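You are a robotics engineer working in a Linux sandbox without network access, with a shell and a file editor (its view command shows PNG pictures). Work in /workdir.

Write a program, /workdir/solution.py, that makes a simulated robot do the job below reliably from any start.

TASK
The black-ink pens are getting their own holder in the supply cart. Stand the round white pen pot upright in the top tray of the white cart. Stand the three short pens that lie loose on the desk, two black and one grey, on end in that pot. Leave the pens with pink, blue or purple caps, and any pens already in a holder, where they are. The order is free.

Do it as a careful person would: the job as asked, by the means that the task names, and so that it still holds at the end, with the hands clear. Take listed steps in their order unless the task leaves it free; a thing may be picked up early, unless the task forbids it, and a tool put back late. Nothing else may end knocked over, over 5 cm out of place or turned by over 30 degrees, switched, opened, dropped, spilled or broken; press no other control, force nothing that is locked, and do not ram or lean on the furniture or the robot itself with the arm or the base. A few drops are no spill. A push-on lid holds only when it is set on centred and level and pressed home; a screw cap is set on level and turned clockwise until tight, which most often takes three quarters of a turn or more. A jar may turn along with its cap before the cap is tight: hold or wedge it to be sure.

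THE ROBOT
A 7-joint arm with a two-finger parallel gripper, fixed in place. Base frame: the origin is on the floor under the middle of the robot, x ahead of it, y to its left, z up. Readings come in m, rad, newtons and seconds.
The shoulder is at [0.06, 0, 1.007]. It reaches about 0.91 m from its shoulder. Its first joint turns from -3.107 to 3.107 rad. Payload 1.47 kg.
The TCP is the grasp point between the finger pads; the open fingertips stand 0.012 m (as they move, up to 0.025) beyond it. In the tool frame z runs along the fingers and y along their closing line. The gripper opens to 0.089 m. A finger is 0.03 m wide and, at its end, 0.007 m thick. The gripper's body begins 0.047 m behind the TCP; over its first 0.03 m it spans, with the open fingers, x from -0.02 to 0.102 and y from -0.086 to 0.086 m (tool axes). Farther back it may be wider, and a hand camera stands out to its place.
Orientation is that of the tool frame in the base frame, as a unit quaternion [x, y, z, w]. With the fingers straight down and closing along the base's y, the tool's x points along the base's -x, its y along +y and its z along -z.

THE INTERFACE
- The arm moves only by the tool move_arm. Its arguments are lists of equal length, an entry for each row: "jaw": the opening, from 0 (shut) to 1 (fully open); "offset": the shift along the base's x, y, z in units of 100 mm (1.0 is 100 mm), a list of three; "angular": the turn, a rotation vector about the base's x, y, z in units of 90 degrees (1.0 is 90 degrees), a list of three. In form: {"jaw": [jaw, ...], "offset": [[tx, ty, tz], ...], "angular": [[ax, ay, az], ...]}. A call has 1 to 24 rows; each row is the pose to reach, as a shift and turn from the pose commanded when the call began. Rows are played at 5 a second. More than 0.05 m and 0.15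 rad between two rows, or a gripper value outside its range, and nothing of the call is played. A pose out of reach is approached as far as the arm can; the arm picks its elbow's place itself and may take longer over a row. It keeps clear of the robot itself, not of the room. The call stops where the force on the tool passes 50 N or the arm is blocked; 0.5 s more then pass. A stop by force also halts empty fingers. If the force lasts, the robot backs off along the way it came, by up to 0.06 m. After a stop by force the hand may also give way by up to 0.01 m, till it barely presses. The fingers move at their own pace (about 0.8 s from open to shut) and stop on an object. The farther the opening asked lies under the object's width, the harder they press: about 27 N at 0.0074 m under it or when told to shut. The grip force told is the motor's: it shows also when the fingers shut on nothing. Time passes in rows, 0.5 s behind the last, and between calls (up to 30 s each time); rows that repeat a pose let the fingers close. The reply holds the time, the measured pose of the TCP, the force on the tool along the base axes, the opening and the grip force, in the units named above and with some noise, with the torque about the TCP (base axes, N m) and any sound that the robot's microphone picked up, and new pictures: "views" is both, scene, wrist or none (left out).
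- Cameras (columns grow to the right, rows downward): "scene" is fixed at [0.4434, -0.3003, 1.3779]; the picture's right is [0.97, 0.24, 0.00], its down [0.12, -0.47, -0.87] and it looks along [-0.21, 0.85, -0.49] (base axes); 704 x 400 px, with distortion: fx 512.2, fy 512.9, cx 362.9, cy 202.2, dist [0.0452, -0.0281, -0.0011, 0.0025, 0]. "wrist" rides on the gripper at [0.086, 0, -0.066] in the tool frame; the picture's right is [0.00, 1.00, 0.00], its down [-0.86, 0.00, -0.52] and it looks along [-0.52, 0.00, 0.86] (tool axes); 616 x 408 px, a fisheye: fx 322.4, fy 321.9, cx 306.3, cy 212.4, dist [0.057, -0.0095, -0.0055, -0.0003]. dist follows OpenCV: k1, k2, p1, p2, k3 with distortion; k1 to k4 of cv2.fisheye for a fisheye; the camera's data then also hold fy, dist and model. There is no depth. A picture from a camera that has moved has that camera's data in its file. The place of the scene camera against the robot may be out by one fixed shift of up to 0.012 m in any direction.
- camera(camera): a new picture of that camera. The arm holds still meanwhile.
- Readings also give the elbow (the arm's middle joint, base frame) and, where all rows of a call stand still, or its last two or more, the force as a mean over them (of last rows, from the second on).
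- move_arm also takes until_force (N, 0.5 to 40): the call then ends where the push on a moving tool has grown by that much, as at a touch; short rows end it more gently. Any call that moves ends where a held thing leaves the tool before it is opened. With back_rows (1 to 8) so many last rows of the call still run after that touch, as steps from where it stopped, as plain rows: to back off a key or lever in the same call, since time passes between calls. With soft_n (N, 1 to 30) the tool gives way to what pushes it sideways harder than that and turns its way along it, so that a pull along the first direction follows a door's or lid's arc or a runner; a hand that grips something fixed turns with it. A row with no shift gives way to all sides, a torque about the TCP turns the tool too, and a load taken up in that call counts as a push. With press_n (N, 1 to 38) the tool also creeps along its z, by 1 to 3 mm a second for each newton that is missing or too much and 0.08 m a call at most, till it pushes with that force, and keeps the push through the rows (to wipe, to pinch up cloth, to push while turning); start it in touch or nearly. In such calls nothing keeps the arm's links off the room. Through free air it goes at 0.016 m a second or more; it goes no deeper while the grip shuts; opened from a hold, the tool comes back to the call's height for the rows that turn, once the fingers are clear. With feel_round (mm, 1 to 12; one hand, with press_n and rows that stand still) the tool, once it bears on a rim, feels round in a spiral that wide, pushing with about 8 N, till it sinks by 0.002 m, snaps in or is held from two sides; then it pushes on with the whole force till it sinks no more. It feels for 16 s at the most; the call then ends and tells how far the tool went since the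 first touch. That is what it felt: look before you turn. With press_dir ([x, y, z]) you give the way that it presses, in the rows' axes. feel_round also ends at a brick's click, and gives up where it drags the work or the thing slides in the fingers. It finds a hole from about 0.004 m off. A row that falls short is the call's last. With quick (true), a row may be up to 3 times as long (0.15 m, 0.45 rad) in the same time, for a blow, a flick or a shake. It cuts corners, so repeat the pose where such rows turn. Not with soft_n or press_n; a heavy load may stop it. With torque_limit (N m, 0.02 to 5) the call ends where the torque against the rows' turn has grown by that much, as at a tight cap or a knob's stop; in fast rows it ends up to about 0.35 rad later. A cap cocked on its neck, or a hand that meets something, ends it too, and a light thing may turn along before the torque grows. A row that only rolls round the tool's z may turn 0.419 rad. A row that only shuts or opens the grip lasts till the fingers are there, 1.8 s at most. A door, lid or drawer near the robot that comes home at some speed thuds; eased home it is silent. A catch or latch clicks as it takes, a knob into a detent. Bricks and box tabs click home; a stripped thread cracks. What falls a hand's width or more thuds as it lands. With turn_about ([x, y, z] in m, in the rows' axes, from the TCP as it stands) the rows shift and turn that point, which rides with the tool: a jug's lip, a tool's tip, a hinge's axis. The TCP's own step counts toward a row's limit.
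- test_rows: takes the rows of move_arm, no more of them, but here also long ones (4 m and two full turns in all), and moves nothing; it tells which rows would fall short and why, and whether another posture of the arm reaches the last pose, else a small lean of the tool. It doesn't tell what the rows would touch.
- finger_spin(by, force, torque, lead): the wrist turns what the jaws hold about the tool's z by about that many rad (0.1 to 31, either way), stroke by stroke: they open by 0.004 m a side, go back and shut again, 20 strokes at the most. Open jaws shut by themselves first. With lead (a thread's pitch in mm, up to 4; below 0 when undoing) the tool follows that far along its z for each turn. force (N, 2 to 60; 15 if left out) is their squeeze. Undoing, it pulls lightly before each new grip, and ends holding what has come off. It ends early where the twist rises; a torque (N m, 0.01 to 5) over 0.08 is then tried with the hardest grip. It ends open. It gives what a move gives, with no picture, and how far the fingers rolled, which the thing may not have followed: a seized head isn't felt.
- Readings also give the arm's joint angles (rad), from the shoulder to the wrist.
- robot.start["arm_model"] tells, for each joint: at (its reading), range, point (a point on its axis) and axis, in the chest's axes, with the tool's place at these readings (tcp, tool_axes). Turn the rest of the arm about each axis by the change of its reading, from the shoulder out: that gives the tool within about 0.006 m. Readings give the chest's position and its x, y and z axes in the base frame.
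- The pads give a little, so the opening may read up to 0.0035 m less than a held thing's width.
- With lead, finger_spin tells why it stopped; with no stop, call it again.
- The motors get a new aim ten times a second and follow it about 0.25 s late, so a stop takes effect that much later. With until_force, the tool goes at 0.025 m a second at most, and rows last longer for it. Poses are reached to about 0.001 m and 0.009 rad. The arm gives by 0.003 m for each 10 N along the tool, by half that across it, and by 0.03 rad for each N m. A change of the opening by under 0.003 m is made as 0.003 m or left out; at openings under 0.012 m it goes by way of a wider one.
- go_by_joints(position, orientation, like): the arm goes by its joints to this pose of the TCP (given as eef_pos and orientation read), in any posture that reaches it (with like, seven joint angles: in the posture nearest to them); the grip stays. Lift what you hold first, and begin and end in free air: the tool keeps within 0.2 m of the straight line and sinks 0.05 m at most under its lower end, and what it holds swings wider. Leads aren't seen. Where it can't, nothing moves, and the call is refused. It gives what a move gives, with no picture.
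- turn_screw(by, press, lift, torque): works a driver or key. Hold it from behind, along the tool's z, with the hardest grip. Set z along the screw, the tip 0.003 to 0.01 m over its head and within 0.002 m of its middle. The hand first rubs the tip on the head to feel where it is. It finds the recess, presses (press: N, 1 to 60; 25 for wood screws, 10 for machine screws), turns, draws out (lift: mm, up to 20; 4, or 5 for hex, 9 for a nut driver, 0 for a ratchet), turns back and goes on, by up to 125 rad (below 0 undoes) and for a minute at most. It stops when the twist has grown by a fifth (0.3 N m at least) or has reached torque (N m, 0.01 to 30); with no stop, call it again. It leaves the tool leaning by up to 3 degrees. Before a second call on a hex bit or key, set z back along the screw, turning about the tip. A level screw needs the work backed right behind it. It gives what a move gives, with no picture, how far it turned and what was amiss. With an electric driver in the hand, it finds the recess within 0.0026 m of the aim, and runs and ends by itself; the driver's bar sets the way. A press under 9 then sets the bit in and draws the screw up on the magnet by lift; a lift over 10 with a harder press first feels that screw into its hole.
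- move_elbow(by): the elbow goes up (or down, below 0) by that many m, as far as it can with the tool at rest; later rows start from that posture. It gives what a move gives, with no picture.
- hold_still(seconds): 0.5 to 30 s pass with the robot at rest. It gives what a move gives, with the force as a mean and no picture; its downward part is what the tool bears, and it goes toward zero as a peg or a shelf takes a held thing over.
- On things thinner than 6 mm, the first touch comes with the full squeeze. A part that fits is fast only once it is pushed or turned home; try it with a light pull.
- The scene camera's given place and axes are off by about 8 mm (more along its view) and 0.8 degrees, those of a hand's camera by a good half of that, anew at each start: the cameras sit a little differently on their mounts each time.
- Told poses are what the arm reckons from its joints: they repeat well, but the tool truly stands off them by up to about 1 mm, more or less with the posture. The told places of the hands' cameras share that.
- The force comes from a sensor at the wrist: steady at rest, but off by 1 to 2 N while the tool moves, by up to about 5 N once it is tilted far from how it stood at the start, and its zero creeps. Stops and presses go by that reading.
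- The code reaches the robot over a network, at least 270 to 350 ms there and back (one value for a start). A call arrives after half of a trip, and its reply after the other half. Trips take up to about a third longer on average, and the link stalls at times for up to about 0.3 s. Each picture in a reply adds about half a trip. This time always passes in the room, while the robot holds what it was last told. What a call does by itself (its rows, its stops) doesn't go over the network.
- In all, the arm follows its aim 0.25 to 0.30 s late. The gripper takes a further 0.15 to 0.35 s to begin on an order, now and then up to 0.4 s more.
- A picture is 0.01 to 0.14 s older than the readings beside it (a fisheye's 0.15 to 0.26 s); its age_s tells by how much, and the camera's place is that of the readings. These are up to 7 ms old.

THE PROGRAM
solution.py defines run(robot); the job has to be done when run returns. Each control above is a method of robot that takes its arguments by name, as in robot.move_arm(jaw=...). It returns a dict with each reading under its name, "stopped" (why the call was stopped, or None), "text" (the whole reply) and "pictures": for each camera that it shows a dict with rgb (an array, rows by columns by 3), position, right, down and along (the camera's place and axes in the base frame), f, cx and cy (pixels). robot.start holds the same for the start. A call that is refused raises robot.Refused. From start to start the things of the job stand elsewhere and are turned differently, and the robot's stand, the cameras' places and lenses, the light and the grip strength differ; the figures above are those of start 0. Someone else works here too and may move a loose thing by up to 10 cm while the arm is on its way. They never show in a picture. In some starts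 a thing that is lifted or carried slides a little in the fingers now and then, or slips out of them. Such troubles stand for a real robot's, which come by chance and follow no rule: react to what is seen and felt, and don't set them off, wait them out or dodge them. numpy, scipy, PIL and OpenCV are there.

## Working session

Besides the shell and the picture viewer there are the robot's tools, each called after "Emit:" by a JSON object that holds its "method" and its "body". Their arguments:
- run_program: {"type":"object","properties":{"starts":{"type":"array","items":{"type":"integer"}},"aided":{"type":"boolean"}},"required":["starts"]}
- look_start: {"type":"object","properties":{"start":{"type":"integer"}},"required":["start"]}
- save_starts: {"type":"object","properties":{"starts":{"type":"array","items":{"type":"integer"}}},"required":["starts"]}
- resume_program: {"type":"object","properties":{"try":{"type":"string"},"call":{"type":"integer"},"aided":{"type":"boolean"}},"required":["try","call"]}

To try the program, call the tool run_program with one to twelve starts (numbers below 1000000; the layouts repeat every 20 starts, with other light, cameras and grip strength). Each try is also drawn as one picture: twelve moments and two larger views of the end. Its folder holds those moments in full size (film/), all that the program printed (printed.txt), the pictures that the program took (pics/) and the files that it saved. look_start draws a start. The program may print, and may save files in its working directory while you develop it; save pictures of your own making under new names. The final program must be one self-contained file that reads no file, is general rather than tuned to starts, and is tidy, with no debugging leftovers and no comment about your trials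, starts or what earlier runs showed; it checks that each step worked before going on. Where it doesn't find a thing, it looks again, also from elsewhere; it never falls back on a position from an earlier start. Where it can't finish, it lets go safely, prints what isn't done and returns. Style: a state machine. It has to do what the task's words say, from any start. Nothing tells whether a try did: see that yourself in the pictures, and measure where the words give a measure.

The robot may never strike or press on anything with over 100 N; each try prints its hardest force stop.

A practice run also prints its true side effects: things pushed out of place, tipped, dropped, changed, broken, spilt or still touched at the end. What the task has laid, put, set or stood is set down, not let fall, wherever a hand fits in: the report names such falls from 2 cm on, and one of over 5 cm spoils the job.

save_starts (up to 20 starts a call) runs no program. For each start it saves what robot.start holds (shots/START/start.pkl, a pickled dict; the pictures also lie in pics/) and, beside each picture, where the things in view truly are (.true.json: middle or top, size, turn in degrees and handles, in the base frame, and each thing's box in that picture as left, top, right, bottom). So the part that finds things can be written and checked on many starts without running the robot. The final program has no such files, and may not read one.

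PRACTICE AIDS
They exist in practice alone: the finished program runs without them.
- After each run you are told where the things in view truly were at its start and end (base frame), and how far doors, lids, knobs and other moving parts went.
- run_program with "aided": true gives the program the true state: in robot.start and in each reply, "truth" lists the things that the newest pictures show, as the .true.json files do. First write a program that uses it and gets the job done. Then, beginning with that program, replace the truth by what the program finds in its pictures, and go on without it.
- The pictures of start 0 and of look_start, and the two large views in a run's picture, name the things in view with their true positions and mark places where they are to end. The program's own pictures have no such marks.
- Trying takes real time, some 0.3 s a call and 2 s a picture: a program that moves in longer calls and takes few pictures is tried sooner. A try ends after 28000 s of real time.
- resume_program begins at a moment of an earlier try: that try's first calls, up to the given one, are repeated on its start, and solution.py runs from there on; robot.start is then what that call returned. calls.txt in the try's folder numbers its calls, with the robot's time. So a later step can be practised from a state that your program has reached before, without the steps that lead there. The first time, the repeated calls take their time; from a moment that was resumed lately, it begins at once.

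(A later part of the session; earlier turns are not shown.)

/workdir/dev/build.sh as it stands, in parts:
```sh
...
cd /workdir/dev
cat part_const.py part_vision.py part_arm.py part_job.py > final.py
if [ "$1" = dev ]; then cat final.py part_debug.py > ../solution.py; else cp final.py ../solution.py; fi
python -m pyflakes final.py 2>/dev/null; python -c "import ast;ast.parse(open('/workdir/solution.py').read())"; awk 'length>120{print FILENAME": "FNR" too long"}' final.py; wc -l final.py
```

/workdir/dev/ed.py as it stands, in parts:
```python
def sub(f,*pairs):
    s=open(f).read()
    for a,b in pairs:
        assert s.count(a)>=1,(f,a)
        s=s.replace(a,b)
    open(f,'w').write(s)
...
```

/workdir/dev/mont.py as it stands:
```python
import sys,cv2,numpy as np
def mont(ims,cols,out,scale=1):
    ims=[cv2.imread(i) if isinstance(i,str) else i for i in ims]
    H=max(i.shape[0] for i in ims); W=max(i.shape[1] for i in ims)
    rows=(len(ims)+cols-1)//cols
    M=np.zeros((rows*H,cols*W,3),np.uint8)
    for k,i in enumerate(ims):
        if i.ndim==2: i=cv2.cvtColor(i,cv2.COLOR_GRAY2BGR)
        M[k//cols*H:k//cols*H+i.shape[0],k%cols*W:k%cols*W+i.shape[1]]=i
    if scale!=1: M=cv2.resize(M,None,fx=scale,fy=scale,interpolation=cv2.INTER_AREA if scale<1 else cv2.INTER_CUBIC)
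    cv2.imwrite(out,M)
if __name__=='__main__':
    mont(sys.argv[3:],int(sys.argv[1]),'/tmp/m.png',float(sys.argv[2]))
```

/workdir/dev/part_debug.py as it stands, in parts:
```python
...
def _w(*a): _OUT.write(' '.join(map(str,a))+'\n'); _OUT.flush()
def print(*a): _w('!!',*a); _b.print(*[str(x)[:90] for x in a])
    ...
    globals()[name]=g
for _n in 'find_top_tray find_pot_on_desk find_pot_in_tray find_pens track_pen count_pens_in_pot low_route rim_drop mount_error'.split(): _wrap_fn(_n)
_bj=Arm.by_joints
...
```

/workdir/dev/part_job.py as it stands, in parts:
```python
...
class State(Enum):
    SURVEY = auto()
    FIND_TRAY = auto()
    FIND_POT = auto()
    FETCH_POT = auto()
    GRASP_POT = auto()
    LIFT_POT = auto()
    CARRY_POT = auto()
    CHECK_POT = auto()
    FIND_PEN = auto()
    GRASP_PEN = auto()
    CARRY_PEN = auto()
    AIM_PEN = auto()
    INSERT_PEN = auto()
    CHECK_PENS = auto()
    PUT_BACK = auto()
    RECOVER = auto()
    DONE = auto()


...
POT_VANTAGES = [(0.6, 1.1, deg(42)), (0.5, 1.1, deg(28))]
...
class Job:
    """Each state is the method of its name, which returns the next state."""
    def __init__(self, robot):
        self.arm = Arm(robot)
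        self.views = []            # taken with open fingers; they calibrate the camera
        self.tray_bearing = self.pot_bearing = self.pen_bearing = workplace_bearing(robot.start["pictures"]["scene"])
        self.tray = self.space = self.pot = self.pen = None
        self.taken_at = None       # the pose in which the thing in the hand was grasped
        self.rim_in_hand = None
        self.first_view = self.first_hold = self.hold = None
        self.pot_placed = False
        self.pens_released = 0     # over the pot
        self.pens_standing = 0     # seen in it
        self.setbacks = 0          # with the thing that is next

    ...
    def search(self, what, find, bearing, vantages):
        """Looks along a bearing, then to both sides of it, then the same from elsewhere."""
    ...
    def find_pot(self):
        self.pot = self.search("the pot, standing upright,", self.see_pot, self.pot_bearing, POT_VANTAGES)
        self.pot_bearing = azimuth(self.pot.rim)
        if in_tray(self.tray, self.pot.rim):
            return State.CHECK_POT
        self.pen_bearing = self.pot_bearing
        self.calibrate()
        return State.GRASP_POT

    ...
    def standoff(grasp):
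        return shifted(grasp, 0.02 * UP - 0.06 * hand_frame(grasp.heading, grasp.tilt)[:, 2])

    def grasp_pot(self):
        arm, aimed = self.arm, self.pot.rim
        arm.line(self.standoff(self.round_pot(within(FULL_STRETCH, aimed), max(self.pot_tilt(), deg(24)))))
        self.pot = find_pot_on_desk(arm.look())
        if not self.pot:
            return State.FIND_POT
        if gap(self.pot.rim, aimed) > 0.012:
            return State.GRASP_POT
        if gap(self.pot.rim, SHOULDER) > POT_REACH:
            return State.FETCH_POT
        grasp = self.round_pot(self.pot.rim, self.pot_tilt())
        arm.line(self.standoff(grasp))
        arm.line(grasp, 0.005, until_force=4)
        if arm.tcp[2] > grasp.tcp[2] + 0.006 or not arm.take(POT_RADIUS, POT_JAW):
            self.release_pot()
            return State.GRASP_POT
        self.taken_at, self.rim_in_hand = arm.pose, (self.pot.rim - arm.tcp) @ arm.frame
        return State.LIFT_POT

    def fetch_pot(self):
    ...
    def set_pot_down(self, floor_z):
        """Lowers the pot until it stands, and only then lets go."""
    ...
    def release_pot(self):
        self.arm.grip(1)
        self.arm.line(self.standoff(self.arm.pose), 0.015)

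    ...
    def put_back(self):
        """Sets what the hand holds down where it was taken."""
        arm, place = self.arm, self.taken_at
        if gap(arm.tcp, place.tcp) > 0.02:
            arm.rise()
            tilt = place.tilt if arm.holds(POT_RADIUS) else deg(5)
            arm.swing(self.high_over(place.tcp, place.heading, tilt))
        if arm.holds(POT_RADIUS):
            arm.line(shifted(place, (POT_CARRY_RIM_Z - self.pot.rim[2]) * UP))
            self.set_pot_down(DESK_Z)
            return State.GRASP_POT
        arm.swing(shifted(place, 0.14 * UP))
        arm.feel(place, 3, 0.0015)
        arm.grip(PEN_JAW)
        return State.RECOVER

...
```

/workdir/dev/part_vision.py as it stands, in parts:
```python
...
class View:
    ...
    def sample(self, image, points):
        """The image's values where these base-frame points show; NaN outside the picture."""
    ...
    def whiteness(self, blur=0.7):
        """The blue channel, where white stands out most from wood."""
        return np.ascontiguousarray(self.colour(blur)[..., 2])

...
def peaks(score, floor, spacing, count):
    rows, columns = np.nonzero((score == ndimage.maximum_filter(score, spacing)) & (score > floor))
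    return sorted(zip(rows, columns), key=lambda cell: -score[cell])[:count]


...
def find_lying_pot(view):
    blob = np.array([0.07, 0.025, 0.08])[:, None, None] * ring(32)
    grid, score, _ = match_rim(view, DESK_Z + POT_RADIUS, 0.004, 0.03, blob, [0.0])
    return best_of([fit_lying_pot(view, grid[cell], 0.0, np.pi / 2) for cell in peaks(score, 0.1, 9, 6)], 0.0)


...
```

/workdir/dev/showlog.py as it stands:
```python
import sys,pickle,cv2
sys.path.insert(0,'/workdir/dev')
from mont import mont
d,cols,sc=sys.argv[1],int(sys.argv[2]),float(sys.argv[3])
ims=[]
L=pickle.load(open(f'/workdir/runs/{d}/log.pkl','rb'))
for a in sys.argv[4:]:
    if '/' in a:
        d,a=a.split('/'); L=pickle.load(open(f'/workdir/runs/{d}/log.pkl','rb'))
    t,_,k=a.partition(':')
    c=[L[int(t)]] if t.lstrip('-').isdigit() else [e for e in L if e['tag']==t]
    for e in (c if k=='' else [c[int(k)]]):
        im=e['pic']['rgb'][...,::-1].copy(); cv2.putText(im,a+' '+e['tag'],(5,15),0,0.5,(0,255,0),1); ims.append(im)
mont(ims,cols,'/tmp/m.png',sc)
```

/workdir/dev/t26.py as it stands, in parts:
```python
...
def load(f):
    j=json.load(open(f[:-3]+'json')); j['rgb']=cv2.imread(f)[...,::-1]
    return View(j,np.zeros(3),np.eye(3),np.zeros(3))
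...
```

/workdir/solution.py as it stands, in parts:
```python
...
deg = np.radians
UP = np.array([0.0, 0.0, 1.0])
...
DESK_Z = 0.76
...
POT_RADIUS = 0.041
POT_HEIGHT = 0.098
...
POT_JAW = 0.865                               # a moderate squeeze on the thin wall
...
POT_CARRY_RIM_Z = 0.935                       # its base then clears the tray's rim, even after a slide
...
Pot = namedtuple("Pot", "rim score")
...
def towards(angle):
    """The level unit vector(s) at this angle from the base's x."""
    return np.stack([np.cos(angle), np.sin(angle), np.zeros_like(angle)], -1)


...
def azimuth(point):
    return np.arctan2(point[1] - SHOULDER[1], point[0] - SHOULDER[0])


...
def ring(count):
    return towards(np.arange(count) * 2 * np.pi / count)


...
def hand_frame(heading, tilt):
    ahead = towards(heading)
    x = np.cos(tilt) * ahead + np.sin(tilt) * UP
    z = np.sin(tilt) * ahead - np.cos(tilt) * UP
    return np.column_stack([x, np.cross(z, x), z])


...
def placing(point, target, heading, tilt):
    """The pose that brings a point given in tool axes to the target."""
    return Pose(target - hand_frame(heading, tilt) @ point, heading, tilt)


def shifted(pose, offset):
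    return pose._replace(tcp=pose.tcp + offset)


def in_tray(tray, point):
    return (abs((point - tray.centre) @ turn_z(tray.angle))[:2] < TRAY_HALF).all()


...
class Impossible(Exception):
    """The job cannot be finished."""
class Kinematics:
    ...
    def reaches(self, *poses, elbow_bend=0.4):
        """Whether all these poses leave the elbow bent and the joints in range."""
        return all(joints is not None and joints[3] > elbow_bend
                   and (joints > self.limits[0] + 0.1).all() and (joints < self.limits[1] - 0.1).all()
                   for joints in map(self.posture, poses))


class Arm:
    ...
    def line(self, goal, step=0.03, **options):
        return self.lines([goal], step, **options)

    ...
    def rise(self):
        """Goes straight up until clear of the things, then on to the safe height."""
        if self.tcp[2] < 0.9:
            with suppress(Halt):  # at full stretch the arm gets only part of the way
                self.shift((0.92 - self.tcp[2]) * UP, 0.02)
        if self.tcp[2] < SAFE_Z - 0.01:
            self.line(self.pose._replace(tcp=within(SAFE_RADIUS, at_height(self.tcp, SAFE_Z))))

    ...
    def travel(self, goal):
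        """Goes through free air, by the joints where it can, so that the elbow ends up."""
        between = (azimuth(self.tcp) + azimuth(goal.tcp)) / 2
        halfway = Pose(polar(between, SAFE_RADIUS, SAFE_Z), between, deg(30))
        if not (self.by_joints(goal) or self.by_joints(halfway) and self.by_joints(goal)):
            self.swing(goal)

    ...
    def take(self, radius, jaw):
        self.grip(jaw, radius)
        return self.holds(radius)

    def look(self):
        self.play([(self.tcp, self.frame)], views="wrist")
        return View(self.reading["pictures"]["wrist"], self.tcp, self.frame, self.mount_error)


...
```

```bash
cd /workdir/dev; python - <<'E'
from ed import *
sub('part_vision.py',('''peaks(score, 0.1, 9, 6)], 0.0)
''','''peaks(score, 0.1, 9, 6)], 0.82)


def hollowness(view, lying):
    """How much darker than its edge the end is that a lying pot points with."""
    upright_ring = ring(32) @ hand_frame(lying.angle, deg(90)).T
    radii = np.array([0.008, 0.016, 0.024, 0.037, 0.0385, 0.04])[:, None, None]
    end = lying.centre + POT_HEIGHT / 2 * towards(lying.angle)
    white = np.nan_to_num(view.sample(view.whiteness(), end + radii * upright_ring))
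    return np.median(white[3:].max(0)) - np.median(white[:3])
'''))
sub('part_job.py',('''    FETCH_POT = auto()
''','''    RIGHT_POT = auto()
    FETCH_POT = auto()
'''),('''        self.rim_in_hand = None
''','''        self.taken_from = None     # where the pot's rim was then
        self.rim_in_hand = None
'''),('''        self.pot = self.search("the pot, standing upright,", self.see_pot, self.pot_bearing, POT_VANTAGES)
''','''        try:
            self.pot = self.search("the pot", self.see_pot, self.pot_bearing, POT_VANTAGES)
        except Impossible:
            if self.taken_from is None:
                raise
            return State.RIGHT_POT
'''),('''        self.taken_at, self.rim_in_hand = arm.pose, (self.pot.rim - arm.tcp) @ arm.frame
        return State.LIFT_POT
''','''        self.taken_at, self.taken_from = arm.pose, self.pot.rim
        self.rim_in_hand = (self.pot.rim - arm.tcp) @ arm.frame
        return State.LIFT_POT

    def right_pot(self):
        """Takes the tipped pot by its mouth, in such a way that putting it back stands it up."""
        arm, rim_in_hand = self.arm, np.array([0.02, 0.0, -0.003])

        def by_mouth(centre, way):
            return placing(rim_in_hand, centre + POT_HEIGHT / 2 * towards(way), way, deg(-20))

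        lying = self.search("the pot", find_lying_pot, self.pot_bearing, POT_VANTAGES)
        for way in (lying.angle, lying.angle + np.pi):
            grasp = by_mouth(lying.centre, way)
            if not in_tray(self.tray, grasp.tcp) and arm.kinematics.reaches(grasp, shifted(grasp, 0.12 * UP)):
                arm.rise()
                arm.travel(shifted(grasp, 0.12 * UP))
                arm.line(self.standoff(grasp))
                view = arm.look()
                near = fit_lying_pot(view, lying.centre, way, 0.2)
                if hollowness(view, near) > 0.2:
                    break
        else:
            raise Impossible("the pot has tipped over and its mouth is out of reach")
        grasp = by_mouth(near.centre, near.angle)
        arm.line(self.standoff(grasp))
        arm.line(grasp, 0.005, until_force=4)
        if arm.tcp[2] > grasp.tcp[2] + 0.006 or not arm.take(POT_RADIUS, POT_JAW):
            self.release_pot()
            return State.RIGHT_POT
        self.taken_at = placing(rim_in_hand, self.taken_from, azimuth(self.taken_from), deg(70))
        self.rim_in_hand = rim_in_hand
        return State.PUT_BACK
'''),('''            arm.line(shifted(place, (POT_CARRY_RIM_Z - self.pot.rim[2]) * UP))
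            self.set_pot_down(DESK_Z)
            return State.GRASP_POT
''','''            arm.line(shifted(place, (POT_CARRY_RIM_Z - self.taken_from[2]) * UP))
            self.set_pot_down(DESK_Z)
            self.pot = Pot(self.taken_from, 0.0)
            return State.GRASP_POT
'''))
sub('part_debug.py',("'find_top_tray find_pot_on_desk","'find_lying_pot hollowness find_top_tray find_pot_on_desk"))
E
./build.sh dev; cat >> ../solution.py <<'E'
Job.find_pen=lambda s: State.DONE
_ji=Job.__init__
def _ji2(s,r):
    _ji(s,r); s.taken_from=np.array([0.57,0.526,0.858])
Job.__init__=_ji2
_fl=fit_lying_pot
def fit_lying_pot(v,c,a,t):
    r=_fl(v,c,a,t)
    if t<1: _w('   > fit',r)
    return r
E
```

```text
1129 final.py
```

Emit:
{"method": "resume_program", "body": {"try": "026_start309", "call": 23, "aided": true}}

```text
start 309: the program ran to its end; ended at 152 s after 43 calls; force stops 0; side effects: pen pot tipped; picture: runs/030_start309/film.png
truly, at the start (base frame, m): pen pot middle [0.57, 0.526, 0.809], turned 66.0 degrees; cart top tray top [0.0, 0.55, 0.692], turned 0.0 degrees; drawing pen middle [0.45, 0.312, 0.766], turned 0.0 degrees; drawing pen middle [0.53, 0.342, 0.766], turned 0.0 degrees; fineliner middle [0.6, 0.339, 0.765], turned 0.0 degrees; drawing pen cap middle [0.45, 0.368, 0.766], turned 0.0 degrees; drawing pen cap middle [0.53, 0.398, 0.766], turned 0.0 degrees; fineliner cap middle [0.6, 0.393, 0.766], turned 0.0 degrees; brush pen cap middle [0.178, 0.543, 0.855], turned 15.0 degrees; brush pen cap middle [0.193, 0.557, 0.855], turned 80.0 degrees
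truly, at the end (base frame, m): pen pot middle [0.424, 0.484, 0.801], turned 69.0 degrees; cart top tray top [0.0, 0.55, 0.692], turned 0.0 degrees; drawing pen middle [0.45, 0.312, 0.766], turned 0.0 degrees; drawing pen middle [0.53, 0.342, 0.766], turned 0.0 degrees; fineliner middle [0.6, 0.339, 0.765], turned 0.0 degrees; brush pen cap middle [0.193, 0.557, 0.855], turned 80.0 degrees; brush pen cap middle [0.193, 0.572, 0.855], turned -129.0 degrees; brush pen cap middle [0.193, 0.586, 0.855], turned 39.0 degrees; brush pen cap middle [0.193, 0.6, 0.855], turned -111.0 degrees; brush pen cap middle [0.178, 0.543, 0.855], turned 15.0 degrees; brush pen cap middle [0.178, 0.557, 0.855], turned -23.0 degrees; brush pen cap middle [0.178, 0.576, 0.855], turned -160.0 degrees; brush pen cap middle [0.193, 0.615, 0.855], turned -131.0 degrees; brush pen cap middle [0.178, 0.591, 0.855], turned 86.0 degrees; brush pen cap middle [0.178, 0.605, 0.855], turned -93.0 degrees; brush pen cap middle [0.164, 0.543, 0.855], turned -50.0 degrees
Not finished: the pot has tipped over and its mouth is out of reach.
The pot does not stand in the tray.
3 of the 3 pens do not stand in the pot.
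```

```bash
cd /workdir/runs; sed -n '/STATE right_pot/,$p' 030_start309/out.txt | cut -c1-150 | grep -v low_route | head -60
```

```text
STATE right_pot
   124.8 [0.4157 0.4832 1.0998] [54. 42.] F [0.4, -0.7, -0.7] op 0.0863 0.0 [ 0.9  -0.06  0.04  2.06  0.01  0.41 -0.01]  
   126.6 [0.4148 0.4844 1.0999] [54. 42.] F [0.6, -0.7, -0.6] op 0.0863 0.1 [ 0.9  -0.06  0.04  2.06  0.01  0.41  0.  ]  
    > find_lying_pot 14 None
   129.7 [0.5854 0.2905 1.0997] [29. 42.] F [0.4, -0.8, -0.6] op 0.0863 0.0 [ 0.66 -0.06 -0.15  2.05 -0.01  0.42  0.  ]  
   131.5 [0.5853 0.2888 1.0999] [29. 42.] F [0.5, -0.9, -0.8] op 0.0863 0.0 [ 0.66 -0.06 -0.15  2.06 -0.02  0.41  0.02]  
    > find_lying_pot 15 Lying(centre=([0.3744, 0.5427, 0.801 ]), angle=(-0.34), score=(0.89332664))
   135.2 [0.4016 0.5329 0.9247] [-20. -20.] F [0.2, 0.6, 0.1] op 0.0863 0.1 [0.86 0.72 0.03 1.16 0.32 1.4  1.15]  
   136.6 [0.4217 0.5258 0.8816] [-20. -20.] F [0.1, 0.6, 0.0] op 0.0863 0.0 [0.84 0.78 0.03 1.16 0.31 1.34 1.11]  
   137.7 [0.4215 0.5258 0.8818] [-20. -20.] F [0.1, 0.6, -0.1] op 0.0863 0.2 [0.84 0.78 0.03 1.16 0.31 1.34 1.11]  
      see 16 pen pot [0.424, 0.484, 0.801] 69.0 90 tool [42.9 38.5 70.4]
   > fit Lying(centre=array([0.3914, 0.5507, 0.801 ]), angle=np.float64(-0.4600000000000001), score=np.float32(0.29928714))
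    > hollowness 16 0.105213165
   139.3 [0.4218 0.5261 0.9202] [-20. -20.] F [0.1, 0.8, 0.0] op 0.0863 0.1 [0.83 0.76 0.03 1.09 0.3  1.43 1.13]  
   141.3 [0.3999 0.4945 1.0506] [-19. -20.] F [0.1, 0.7, 0.0] op 0.0863 0.2 [0.81 0.59 0.04 1.   0.3  1.68 1.2 ]  
   145.3 [0.3463 0.5526 0.9252] [161. -20.] F [0.3, -0.2, -0.2] op 0.0863 0.1 [ 1.17  0.55  0.05  1.44 -0.41  1.18 -1.42]  
   146.8 [0.3278 0.559  0.8812] [160. -20.] F [0.2, -0.3, -0.3] op 0.0863 0.0 [ 1.19  0.59  0.06  1.5  -0.43  1.1  -1.35]  
   147.8 [0.328  0.5589 0.8814] [160. -20.] F [0.2, -0.4, -0.3] op 0.0863 0.2 [ 1.19  0.59  0.06  1.5  -0.43  1.1  -1.35]  
      see 17 pen pot [0.424, 0.484, 0.801] 69.0 90 tool [-81.3 -38.6 114.8]
   > fit Lying(centre=array([0.3714, 0.5667, 0.801 ]), angle=np.float64(3.0015926535897934), score=np.float32(0.41748288))
    > hollowness 17 0.035588264
   149.4 [0.3278 0.559  0.9205] [160. -20.] F [0.3, -0.2, -0.3] op 0.0863 0.1 [ 1.19  0.55  0.07  1.45 -0.42  1.18 -1.38]  
   151.6 [0.319  0.5412 1.0496] [160. -20.] F [0.4, -0.3, -0.5] op 0.0863 0.1 [ 1.19  0.44  0.1   1.26 -0.39  1.47 -1.48]  
!! Not finished: the pot has tipped over and its mouth is out of reach.
!! The pot does not stand in the tray.
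!! 3 of the 3 pens do not stand in the pot.
```

```bash
cd /workdir/dev; python showlog.py 030_start309 2 0.7 14 15 16 17; grep -n 'see.*pen pot' ../runs/030_start309/out.txt | cut -c1-90; python - <<'E'
import pickle
L=pickle.load(open('/workdir/runs/030_start309/log.pkl','rb'))
print([(i,x['centre']) for i,e in enumerate(L) for x in e['truth'] if x['name']=='pen pot'])
E
```

```text
71:      see 16 pen pot [0.424, 0.484, 0.801] 69.0 90 tool [42.9 38.5 70.4]
79:      see 17 pen pot [0.424, 0.484, 0.801] 69.0 90 tool [-81.3 -38.6 114.8]
[(0, [0.373, 0.539, 0.8]), (1, [0.373, 0.539, 0.8]), (2, [0.373, 0.539, 0.8]), (3, [0.373, 0.539, 0.8]), (4, [0.373, 0.539, 0.8]), (5, [0.373, 0.539, 0.8]), (6, [0.373, 0.539, 0.8]), (7, [0.373, 0.539, 0.8]), (8, [0.373, 0.539, 0.8]), (9, [0.373, 0.539, 0.8]), (10, [0.373, 0.539, 0.8]), (11, [0.373, 0.539, 0.8]), (12, [0.373, 0.539, 0.8]), (13, [0.373, 0.539, 0.8]), (14, [0.373, 0.539, 0.8]), (15, [0.373, 0.539, 0.8]), (16, [0.424, 0.484, 0.801]), (17, [0.424, 0.484, 0.801])]
```

View /tmp/m.png

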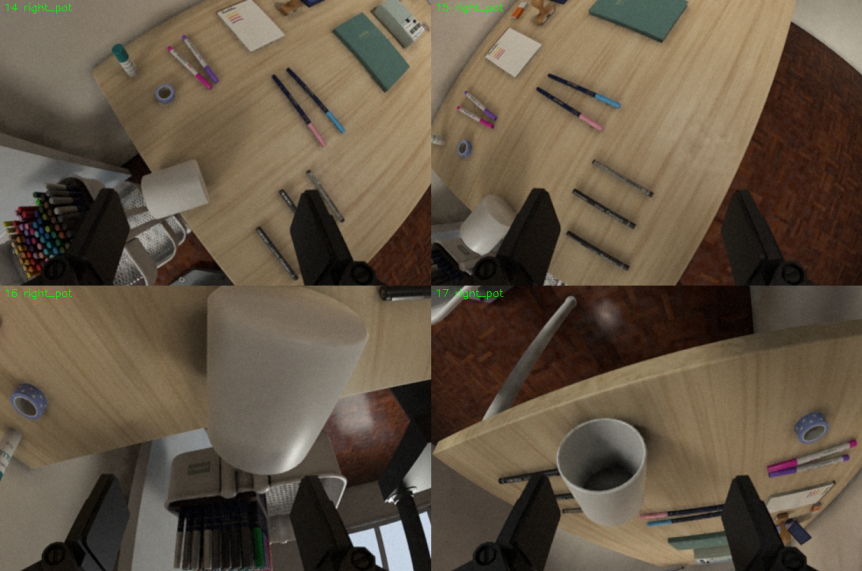

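```bash
cd /workdir/dev && ls && cat build.sh && cat part_const.py && cat part_job.py
```

```text
aided_v1.py
build.sh
calib.py
e1.py
ed.py
end.py
final.py
h.py
kin.py
mont.py
part_arm.py
part_const.py
part_debug.py
part_job.py
part_vision.py
showlog.py
slips.py
solution_025.py
solution_026.py
summ.py
t1.py
t10.py
t11.py
t12.py
t13.py
t14.py
t15.py
t16.py
t17.py
t18.py
t19.py
t2.py
t20.py
t21.py
t22.py
t23.py
t24.py
t25.py
t26.py
t2b.py
t3.py
t4.py
t5.py
t6.py
t7.py
t8.py
t9.py
t_tray.py
tail_potloop.py
tail_probe.py
v_026
v_high
vis.py
#!/bin/bash
cd /workdir/dev
cat part_const.py part_vision.py part_arm.py part_job.py > final.py
if [ "$1" = dev ]; then cat final.py part_debug.py > ../solution.py; else cp final.py ../solution.py; fi
python -m pyflakes final.py 2>/dev/null; python -c "import ast;ast.parse(open('/workdir/solution.py').read())"; awk 'length>120{print FILENAME": "FNR" too long"}' final.py; wc -l final.py
"""Stand the white pen pot in the cart's top tray, then stand the three short pens in it.

Things are found with the wrist camera, in top-down maps of the planes they lie in.
A hand pose is a TCP position, a heading (the way the camera side faces) and a tilt
(0 with the fingers straight down, positive when they point along the heading).
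"""
from collections import Counter, namedtuple
from contextlib import suppress
from enum import Enum, auto
from itertools import product

import cv2
import numpy as np
from scipy import ndimage
from scipy.spatial.transform import Rotation

deg = np.radians
UP = np.array([0.0, 0.0, 1.0])
SHOULDER = np.array([0.06, 0.0, 1.007])

# The furniture and the things (m). Heights are confirmed by touch before they matter.
DESK_Z = 0.76
TRAY_FLOOR_Z = 0.692
TRAY_RIM_Z = 0.792
TRAY_HALF = np.array([0.208, 0.148])
TRAY_CORNER = 0.05
POT_RADIUS = 0.041
POT_HEIGHT = 0.098
POT_BASE = 0.006
PEN_RADIUS = 0.0055
PEN_LENGTH = 0.138
PEN_COUNT = 3

# How the things are handled.
FULL_OPENING = 0.089
PAD_CORNER = np.array([-0.015, 0.0, 0.0245])  # tool axes: what meets the desk in a tilted pinch
POT_JAW = 0.865                               # a moderate squeeze on the thin wall
PEN_GRIP = 0.018                              # from the pen's end
PEN_JAW = 0.28
PEN_LEAN = deg(17)                            # from upright, while it goes into the pot
PEN_LANES = (0.0, 0.016, -0.016)              # side by side across the pot
POT_CARRY_RIM_Z = 0.935                       # its base then clears the tray's rim, even after a slide
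POT_REACH = 0.855                             # from the shoulder; a pot beyond it is first slid nearer
FULL_STRETCH = 0.882                          # of the TCP at the pot's height
SAFE_Z = 1.05
SAFE_RADIUS = 0.6                             # what the arm reaches at that height

Pose = namedtuple("Pose", "tcp heading tilt")
Tray = namedtuple("Tray", "centre angle score")
Space = namedtuple("Space", "spot room contents")  # in the tray
Pot = namedtuple("Pot", "rim score")
Lying = namedtuple("Lying", "centre angle score")  # the pot on its side
Pen = namedtuple("Pen", "centre angle")
Hold = namedtuple("Hold", "point slant tip")  # of a pen, in tool axes; slant from z toward x


# ---------------------------------------------------------------- geometry

def wrap(angle):
    return (angle + np.pi) % (2 * np.pi) - np.pi


def towards(angle):
    """The level unit vector(s) at this angle from the base's x."""
    return np.stack([np.cos(angle), np.sin(angle), np.zeros_like(angle)], -1)


def turn_z(angle):
    return Rotation.from_euler("z", angle).as_matrix()


def at_height(point, z):
    return np.array([point[0], point[1], z])


def gap(a, b):
    """Level distance between points."""
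    return np.linalg.norm(np.subtract(a, b)[..., :2], axis=-1)


def azimuth(point):
    return np.arctan2(point[1] - SHOULDER[1], point[0] - SHOULDER[0])


def polar(angle, radius, z):
    return at_height(SHOULDER + radius * towards(angle), z)


def within(radius, point):
    """The point, drawn in toward the shoulder if it lies farther out than radius."""
    return polar(azimuth(point), min(gap(point, SHOULDER), radius), point[2])


def ring(count):
    return towards(np.arange(count) * 2 * np.pi / count)


def steps(half, step):
    count = int(round(half / step))
    return np.arange(-count, count + 1) * step


def lattice(xs, ys, zs=(0.0,)):
    """All points with these coordinates, as an array [y, x, z, 3]."""
    return np.stack(np.meshgrid(xs, ys, zs), -1)


def sheet(xs, ys):
    return lattice(xs, ys)[:, :, 0]


def climb(score, start, stages):
    """Coarse-to-fine grid search in three numbers; a stage is (half widths, step sizes)."""
    best = np.array(start, float)
    for halves, sizes in stages:
        trials = best + lattice(*map(steps, halves, sizes)).reshape(-1, 3)
        scores = np.concatenate([score(batch) for batch in np.array_split(trials, len(trials) // 400 + 1)])
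        best = trials[scores.argmax()]
    return best, scores.max()


def hand_frame(heading, tilt):
    ahead = towards(heading)
    x = np.cos(tilt) * ahead + np.sin(tilt) * UP
    z = np.sin(tilt) * ahead - np.cos(tilt) * UP
    return np.column_stack([x, np.cross(z, x), z])


def slanted(slant):
    """The unit vector(s) in the tool's x-z plane at this angle from its z."""
    return np.stack([np.sin(slant), np.zeros_like(slant), np.cos(slant)], -1)


def placing(point, target, heading, tilt):
    """The pose that brings a point given in tool axes to the target."""
    return Pose(target - hand_frame(heading, tilt) @ point, heading, tilt)


def shifted(pose, offset):
    return pose._replace(tcp=pose.tcp + offset)


def in_tray(tray, point):
    return (abs((point - tray.centre) @ turn_z(tray.angle))[:2] < TRAY_HALF).all()


def low_route(rim, tray, space):
    """Where the carried pot's rim goes: up, then on the robot's side past what stands in the tray."""
    axes = turn_z(tray.angle)
    axes *= np.sign([(rim - tray.centre) @ axes[:, 0], (SHOULDER - tray.centre) @ axes[:, 1], 1])
    spot, contents = (space.spot - tray.centre) @ axes, (space.contents - tray.centre) @ axes
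    lane = max([spot[1], *contents[contents[:, 0] > spot[0], 1] + POT_RADIUS + 0.015])
    corners = tray.centre + np.array([[TRAY_HALF[0] + 0.07, lane, 0], [spot[0], lane, 0]]) @ axes.T
    return [at_height(point, POT_CARRY_RIM_Z) for point in (rim, *corners, space.spot)]

# ---------------------------------------------------------------- the job

class State(Enum):
    SURVEY = auto()
    FIND_TRAY = auto()
    FIND_POT = auto()
    RIGHT_POT = auto()
    FETCH_POT = auto()
    GRASP_POT = auto()
    LIFT_POT = auto()
    CARRY_POT = auto()
    CHECK_POT = auto()
    FIND_PEN = auto()
    GRASP_PEN = auto()
    CARRY_PEN = auto()
    AIM_PEN = auto()
    INSERT_PEN = auto()
    CHECK_PENS = auto()
    PUT_BACK = auto()
    RECOVER = auto()
    DONE = auto()


MOST_VISITS = 14
WIDEST_BEARING = deg(110)              # farther round, the robot is in its own way
SURVEY_VANTAGE = (0.5, 1.15, deg(42))  # radius, height and tilt of the hand
TRAY_VANTAGES = [(0.5, 1.1, deg(35)), (0.56, 1.12, deg(30))]
POT_VANTAGES = [(0.6, 1.1, deg(42)), (0.5, 1.1, deg(28))]
PEN_VANTAGES = [(0.55, 1.05, deg(35)), (0.66, 1.05, deg(45)), (0.45, 1.05, deg(25))]


class Job:
    """Each state is the method of its name, which returns the next state."""

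    def __init__(self, robot):
        self.arm = Arm(robot)
        self.views = []            # taken with open fingers; they calibrate the camera
        self.tray_bearing = self.pot_bearing = self.pen_bearing = workplace_bearing(robot.start["pictures"]["scene"])
        self.tray = self.space = self.pot = self.pen = None
        self.taken_at = None       # the pose in which the thing in the hand was grasped
        self.taken_from = None     # where the pot's rim was then
        self.rim_in_hand = None
        self.first_view = self.first_hold = self.hold = None
        self.pot_placed = False
        self.pens_released = 0     # over the pot
        self.pens_standing = 0     # seen in it
        self.setbacks = 0          # with the thing that is next

    def run(self):
        state, visits = State.SURVEY, Counter()
        while state is not State.DONE:
            visits[state] += 1
            if visits[state] > MOST_VISITS:
                raise Impossible(f"the step {state.name} keeps failing")
            try:
                state = getattr(self, state.name.lower())()
            except (Halt, self.arm.robot.Refused) as trouble:
                print(f"{state.name}: {trouble}")
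                state = State.RECOVER

    # ---- looking

    def look_from(self, bearing, vantage):
        radius, z, tilt = vantage
        bearing = np.clip(bearing, -WIDEST_BEARING, WIDEST_BEARING)
        self.arm.travel(Pose(polar(bearing, radius, z), bearing, tilt))
        self.views.append(self.arm.look())
        return self.views[-1]

    def search(self, what, find, bearing, vantages):
        """Looks along a bearing, then to both sides of it, then the same from elsewhere."""
        self.arm.rise()
        for turns in ([0, -25, 25], [50, -50]):
            for vantage in vantages:
                for turn in deg(turns):
                    found = find(self.look_from(bearing + turn, vantage))
                    if found:
                        return found
        raise Impossible(f"{what} was not found")

    def calibrate(self):
        self.arm.mount_error += mount_error(self.views)

    def survey(self):
        for turn in deg([-25, 0, 25]):
            self.look_from(self.tray_bearing + turn, SURVEY_VANTAGE)
        self.calibrate()
        tray = best_of([find_top_tray(view, 0.0) for view in self.views], 0.25)
        pot = best_of([find_pot_on_desk(view, 0.0) for view in self.views], 0.25)
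        if tray:
            self.tray_bearing = azimuth(tray.centre)
        if pot:
            self.pot_bearing = azimuth(pot.rim)
        return State.FIND_TRAY

    def find_tray(self):
        self.tray = self.search("the cart's top tray", find_top_tray, self.tray_bearing, TRAY_VANTAGES)
        self.tray_bearing = azimuth(self.tray.centre)
        if abs(wrap(self.tray_bearing - azimuth(self.arm.tcp))) > deg(10):
            return State.FIND_TRAY
        self.space = free_space(self.views[-1], self.tray)
        if self.space.room < POT_RADIUS + 0.02:
            raise Impossible("the tray has no room for the pot")
        return State.FIND_POT

    # ---- the pot

    def see_pot(self, view):
        return best_of([find_pot_on_desk(view), find_pot_in_tray(view, self.tray)], 0.4)

    def find_pot(self):
        try:
            self.pot = self.search("the pot", self.see_pot, self.pot_bearing, POT_VANTAGES)
        except Impossible:
            if self.taken_from is None:
                raise
            return State.RIGHT_POT
        self.pot_bearing = azimuth(self.pot.rim)
        if in_tray(self.tray, self.pot.rim):
            return State.CHECK_POT
        self.pen_bearing = self.pot_bearing
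        self.calibrate()
        return State.GRASP_POT

    @staticmethod
    def round_pot(rim, tilt):
        """The pose with the pads as far down the pot's sides as the palm allows."""
        heading, depth = azimuth(rim), min(0.036, 0.041 * np.cos(tilt) ** 2)
        return Pose(rim - depth * UP + 0.009 * np.sin(tilt) * towards(heading), heading, tilt)

    def pot_tilt(self):
        """The most upright tilt of the hand at which the arm can take, lift and carry the pot."""
        rims = [self.pot.rim, *low_route(self.pot.rim, self.tray, self.space)]
        for tilt in deg(np.arange(0, 61, 4)):
            if self.arm.kinematics.reaches(*(self.round_pot(rim, tilt) for rim in rims), elbow_bend=0.55):
                break
        return tilt

    @staticmethod
    def standoff(grasp):
        return shifted(grasp, 0.02 * UP - 0.06 * hand_frame(grasp.heading, grasp.tilt)[:, 2])

    def grasp_pot(self):
        arm, aimed = self.arm, self.pot.rim
        arm.line(self.standoff(self.round_pot(within(FULL_STRETCH, aimed), max(self.pot_tilt(), deg(24)))))
        self.pot = find_pot_on_desk(arm.look())
        if not self.pot:
            return State.FIND_POT
        if gap(self.pot.rim, aimed) > 0.012:
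            return State.GRASP_POT
        if gap(self.pot.rim, SHOULDER) > POT_REACH:
            return State.FETCH_POT
        grasp = self.round_pot(self.pot.rim, self.pot_tilt())
        arm.line(self.standoff(grasp))
        arm.line(grasp, 0.005, until_force=4)
        if arm.tcp[2] > grasp.tcp[2] + 0.006 or not arm.take(POT_RADIUS, POT_JAW):
            self.release_pot()
            return State.GRASP_POT
        self.taken_at, self.taken_from = arm.pose, self.pot.rim
        self.rim_in_hand = (self.pot.rim - arm.tcp) @ arm.frame
        return State.LIFT_POT

    def right_pot(self):
        """Takes the tipped pot by its mouth, in such a way that putting it back stands it up."""
        arm, rim_in_hand = self.arm, np.array([0.02, 0.0, -0.003])

        def by_mouth(centre, way):
            return placing(rim_in_hand, centre + POT_HEIGHT / 2 * towards(way), way, deg(-20))

        lying = self.search("the pot", find_lying_pot, self.pot_bearing, POT_VANTAGES)
        for way in (lying.angle, lying.angle + np.pi):
            grasp = by_mouth(lying.centre, way)
            if not in_tray(self.tray, grasp.tcp) and arm.kinematics.reaches(grasp, shifted(grasp, 0.12 * UP)):
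                arm.rise()
                arm.travel(shifted(grasp, 0.12 * UP))
                arm.line(self.standoff(grasp))
                view = arm.look()
                near = fit_lying_pot(view, lying.centre, way, 0.2)
                if hollowness(view, near) > 0.2:
                    break
        else:
            raise Impossible("the pot has tipped over and its mouth is out of reach")
        grasp = by_mouth(near.centre, near.angle)
        arm.line(self.standoff(grasp))
        arm.line(grasp, 0.005, until_force=4)
        if arm.tcp[2] > grasp.tcp[2] + 0.006 or not arm.take(POT_RADIUS, POT_JAW):
            self.release_pot()
            return State.RIGHT_POT
        self.taken_at = placing(rim_in_hand, self.taken_from, azimuth(self.taken_from), deg(70))
        self.rim_in_hand = rim_in_hand
        return State.PUT_BACK

    def fetch_pot(self):
        """Nips the near half of a far pot with the fingertips and slides it within reach."""
        arm, rim = self.arm, self.pot.rim
        radius = min(gap(rim, SHOULDER) - 0.008, FULL_STRETCH)
        short = max(gap(rim, SHOULDER) - radius - 0.02, 0)  # from the fingertips to the pot's axis
        if short > 0.7 * POT_RADIUS:
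            raise Impossible("the pot stands out of reach")
        nip = Pose(within(radius, rim - 0.025 * UP), azimuth(rim), deg(60))
        arm.line(self.standoff(nip))
        arm.line(nip, 0.005, until_force=4)
        arm.grip(POT_JAW * np.sqrt(1 - (short / POT_RADIUS) ** 2))
        self.pot = self.pot._replace(rim=within(POT_REACH - 0.015, rim))
        arm.shift(self.pot.rim - rim, 0.005, until_force=8)
        self.release_pot()
        return State.GRASP_POT

    def lift_pot(self):
        self.arm.shift((POT_CARRY_RIM_Z - self.pot.rim[2]) * UP, 0.012)
        view = self.arm.look()
        if not self.arm.holds(POT_RADIUS):
            raise Halt("the pot is no longer in the fingers")
        if rim_drop(view, view.tcp + view.frame @ self.rim_in_hand) > 0.012 and self.setbacks < 4:
            print("The pot slid in the fingers; taking it anew.")
            self.setbacks += 1
            return State.PUT_BACK
        return State.CARRY_POT

    def carry_pot(self):
        route = low_route(self.pot.rim, self.tray, self.space)
        self.arm.lines([self.round_pot(rim, self.taken_at.tilt) for rim in route[1:]])
        self.set_pot_down(TRAY_FLOOR_Z)
        return State.CHECK_POT

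    def set_pot_down(self, floor_z):
        """Lowers the pot until it stands, and only then lets go."""
        arm = self.arm
        height = (arm.tcp + arm.frame @ self.rim_in_hand)[2] - POT_HEIGHT - floor_z
        contact = shifted(arm.pose, -height * UP)
        if height > 0.06:
            arm.line(shifted(contact, 0.055 * UP), 0.02)
        for _ in range(4):  # a pot that has slid touches early; a second touch there confirms it
            before = arm.tcp[2]
            if not (arm.feel(contact, 3, 0.002) and arm.holds(POT_RADIUS)):
                break
            if arm.tcp[2] < contact.tcp[2] + 0.008 or arm.tcp[2] > before - 0.003:
                return self.release_pot()
        raise Halt("the pot found no floor where one should be")

    def release_pot(self):
        self.arm.grip(1)
        self.arm.line(self.standoff(self.arm.pose), 0.015)

    def check_pot(self):
        self.pot = find_pot_in_tray(self.arm.look(), self.tray)
        if not self.pot:
            self.pot = self.search("the pot, standing in the tray,", lambda view: find_pot_in_tray(view, self.tray),
                                   azimuth(self.space.spot), TRAY_VANTAGES)
        self.pot_placed, self.setbacks = True, 0
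        return State.FIND_PEN

    # ---- the pens

    def find_pen(self):
        pens = self.search("a pen", find_pens, self.pen_bearing, PEN_VANTAGES)
        pens.sort(key=lambda pen: gap(pen.centre, SHOULDER))
        self.pen = pens.pop(self.setbacks % len(pens))
        self.pen_bearing = azimuth(np.mean([pen.centre for pen in pens or [self.pen]], 0))
        return State.GRASP_PEN

    def pen_grasp(self):
        """A pinch at one end, tilted along the pen; a little askew only where reach demands it."""
        centre, angle = self.pen
        ways = sorted([angle, angle + np.pi], key=lambda way: abs(wrap(way - azimuth(centre))))
        for skew, tilt, way in product(deg([0, 12, -12, 24, -24]), deg([45, 55]), ways):
            pinch = at_height(centre, DESK_Z) - (PEN_LENGTH / 2 - PEN_GRIP) * towards(way)
            grasp = placing(PAD_CORNER, pinch, way + skew, tilt)
            if (abs(wrap(grasp.heading - azimuth(grasp.tcp))) < deg(110)
                    and self.arm.kinematics.reaches(grasp, shifted(grasp, 0.14 * UP))):
                return grasp
        raise Impossible("a pen lies out of reach")

    def grasp_pen(self):
        arm, aimed = self.arm, self.pen_grasp()
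        arm.travel(shifted(aimed, 0.13 * UP))
        arm.line(shifted(aimed, 0.05 * UP - 0.01 * towards(aimed.heading)))
        pens = find_pens(arm.look())
        if not pens:
            self.pen_bearing = azimuth(self.pen.centre)
            return State.FIND_PEN
        self.pen = min(pens, key=lambda pen: gap(pen.centre, self.pen.centre))
        grasp = self.pen_grasp()
        if gap(grasp.tcp, aimed.tcp) > 0.02 or abs(wrap(grasp.heading - aimed.heading)) > deg(15):
            arm.shift(0.08 * UP)
            return State.GRASP_PEN
        arm.grip(PEN_JAW)
        arm.line(shifted(grasp, 0.02 * UP), 0.015)
        if not arm.feel(grasp, 3, 0.001) or arm.tcp[2] > grasp.tcp[2] + 0.006:
            raise Halt("the fingers did not meet the desk beside the pen")
        arm.shift(0.0008 * UP)
        if not arm.take(PEN_RADIUS, 0):
            raise Halt("the fingers did not close on the pen")
        self.taken_at, self.first_view = arm.pose, arm.look()
        point, slant = PAD_CORNER + 0.0045 * UP @ arm.frame, deg(90) - grasp.tilt
        self.hold = self.first_hold = Hold(point, slant, point + (PEN_LENGTH - PEN_GRIP) * slanted(slant))
        return State.CARRY_PEN

    def confirm_pen(self):
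        if not self.arm.holds(PEN_RADIUS):
            raise Halt("the pen is no longer in the fingers")

    def watch_pen(self):
        """Takes a picture and follows the pen's seat in the fingers."""
        view = self.arm.look()
        self.confirm_pen()
        self.hold = track_pen(view, self.first_view, self.first_hold) or self.hold
        return view

    @staticmethod
    def high_over(point, heading, tilt=deg(5)):
        """A high pose with the fingers down, in which a pen hangs clear of everything."""
        return Pose(polar(azimuth(point), SAFE_RADIUS, SAFE_Z), heading, tilt)

    def pot_heading(self):
        """Over the pot the camera faces the tray's free end, and more toward the robot for reach."""
        side = np.sign(wrap(azimuth(self.space.spot) - azimuth(self.tray.centre)))
        return azimuth(self.pot.rim) + side * deg(np.interp(gap(self.pot.rim, SHOULDER), [0.66, 0.76], [100, 130]))

    def carry_pen(self):
        arm = self.arm
        if gap(arm.tcp, self.taken_at.tcp) < 0.02:
            arm.shift(max(self.taken_at.tcp[2] + 0.12 - arm.tcp[2], 0) * UP, 0.012)
            self.confirm_pen()
        arm.swing(self.high_over(arm.tcp, arm.pose.heading))
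        self.confirm_pen()
        arm.swing(self.high_over(self.pot.rim, self.pot_heading(), deg(-10)))
        self.confirm_pen()
        return State.AIM_PEN

    def pen_pose(self, ahead, height):
        """The pose with the pen's tip in its lane, this far toward the camera side and over the rim."""
        heading, tilt = self.pot_heading(), min(PEN_LEAN - self.hold.slant, deg(5))
        lane = PEN_LANES[(self.pens_standing + self.setbacks) % len(PEN_LANES)]
        tip = self.pot.rim + turn_z(heading) @ [ahead, -lane, height]
        return placing(self.hold.tip, tip, heading, tilt)

    def aim_pen(self):
        arm = self.arm
        arm.line(Pose(within(0.64, self.pot.rim + 0.19 * UP), self.pot_heading(), deg(-10)))
        pot = find_pot_in_tray(self.watch_pen(), self.tray)
        if not pot:
            arm.line(self.high_over(self.space.spot, self.pot_heading(), deg(15)))
            pot = find_pot_in_tray(self.watch_pen(), self.tray)
        if not pot:
            raise Impossible("the pot no longer stands in the tray")
        moved, self.pot = gap(pot.rim, self.pot.rim), pot
        if self.hold.slant < deg(-15):
            print("The pen has swung too far in the fingers; taking it anew.")
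            return State.PUT_BACK
        return State.AIM_PEN if moved > 0.02 else State.INSERT_PEN

    def insert_pen(self):
        arm = self.arm
        arm.line(self.pen_pose(0.003, 0.025), 0.015)
        self.watch_pen()
        entry = self.pen_pose(0.003, 0.012)
        arm.line(entry, 0.008)
        seated = self.pen_pose(0.015, POT_BASE - POT_HEIGHT)
        arm.feel(seated, 2.5, 0.0015)
        self.confirm_pen()
        if arm.tcp[2] > seated.tcp[2] + (0.02 if self.setbacks < 2 else 0.05):
            print("The pen met something on its way into the pot; trying beside it.")
            self.setbacks += 1
            arm.line(shifted(entry, 0.02 * UP), 0.012)
            return State.AIM_PEN
        arm.grip(0.3)
        self.pens_released += 1
        arm.shift(0.08 * UP, 0.02)
        arm.grip(1)
        return State.CHECK_PENS

    def check_pens(self):
        """Counts the pens in the pot, from other sides too while one seems to be missing."""
        counts = []
        for turn in deg([0, 30, -30]):
            heading = self.pot_heading() + turn
            above = within(0.66, self.pot.rim + 0.13 * UP + 0.02 * towards(heading))
            self.arm.line(Pose(above, heading, deg(5)), 0.02)
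            view = self.arm.look()
            pot = find_pot_in_tray(view, self.tray)
            if pot:
                self.pot = pot
                counts.append(count_pens_in_pot(view, pot.rim))
                if counts[-1] >= self.pens_released:
                    self.setbacks = 0
                    break
        self.arm.rise()
        if not counts:
            self.pot_placed = False
            return State.CHECK_POT
        self.pens_standing = min(max(counts), self.pens_released)
        return State.DONE if self.pens_standing == PEN_COUNT else State.FIND_PEN

    # ---- when something goes wrong

    def put_back(self):
        """Sets what the hand holds down where it was taken."""
        arm, place = self.arm, self.taken_at
        if gap(arm.tcp, place.tcp) > 0.02:
            arm.rise()
            tilt = place.tilt if arm.holds(POT_RADIUS) else deg(5)
            arm.swing(self.high_over(place.tcp, place.heading, tilt))
        if arm.holds(POT_RADIUS):
            arm.line(shifted(place, (POT_CARRY_RIM_Z - self.taken_from[2]) * UP))
            self.set_pot_down(DESK_Z)
            self.pot = Pot(self.taken_from, 0.0)
            return State.GRASP_POT
        arm.swing(shifted(place, 0.14 * UP))
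        arm.feel(place, 3, 0.0015)
        arm.grip(PEN_JAW)
        return State.RECOVER

    def recover(self):
        """Gets clear of everything, and goes on by what the hand holds."""
        arm = self.arm
        arm.look()
        if arm.holds(POT_RADIUS) or arm.holds(PEN_RADIUS):
            self.setbacks += 1
            return State.PUT_BACK
        arm.grip(min((arm.reading["opening"] + 0.01) / FULL_OPENING, 1))  # frees whatever is pinched
        arm.rise()
        arm.grip(1)
        if self.space is None:
            return State.FIND_TRAY
        if not self.pot_placed:
            self.pot_bearing = azimuth(arm.tcp)
            return State.FIND_POT
        if in_tray(self.tray, arm.tcp):
            return State.CHECK_PENS
        self.setbacks += 1
        self.pen_bearing = azimuth(arm.tcp)
        return State.FIND_PEN

    def give_up(self, reason):
        arm = self.arm
        with suppress(Halt, arm.robot.Refused):
            if arm.holds(POT_RADIUS) or arm.holds(PEN_RADIUS):
                self.put_back()
        with suppress(Halt, arm.robot.Refused):
            arm.rise()
        print(f"Not finished: {reason}.")
        if not self.pot_placed:
            print("The pot does not stand in the tray.")
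        print(f"{PEN_COUNT - self.pens_standing} of the {PEN_COUNT} pens do not stand in the pot.")


def run(robot):
    job = Job(robot)
    try:
        job.run()
    except Impossible as reason:
        job.give_up(reason)
    else:
        print("The pot stands in the top tray with the three pens in it.")
```

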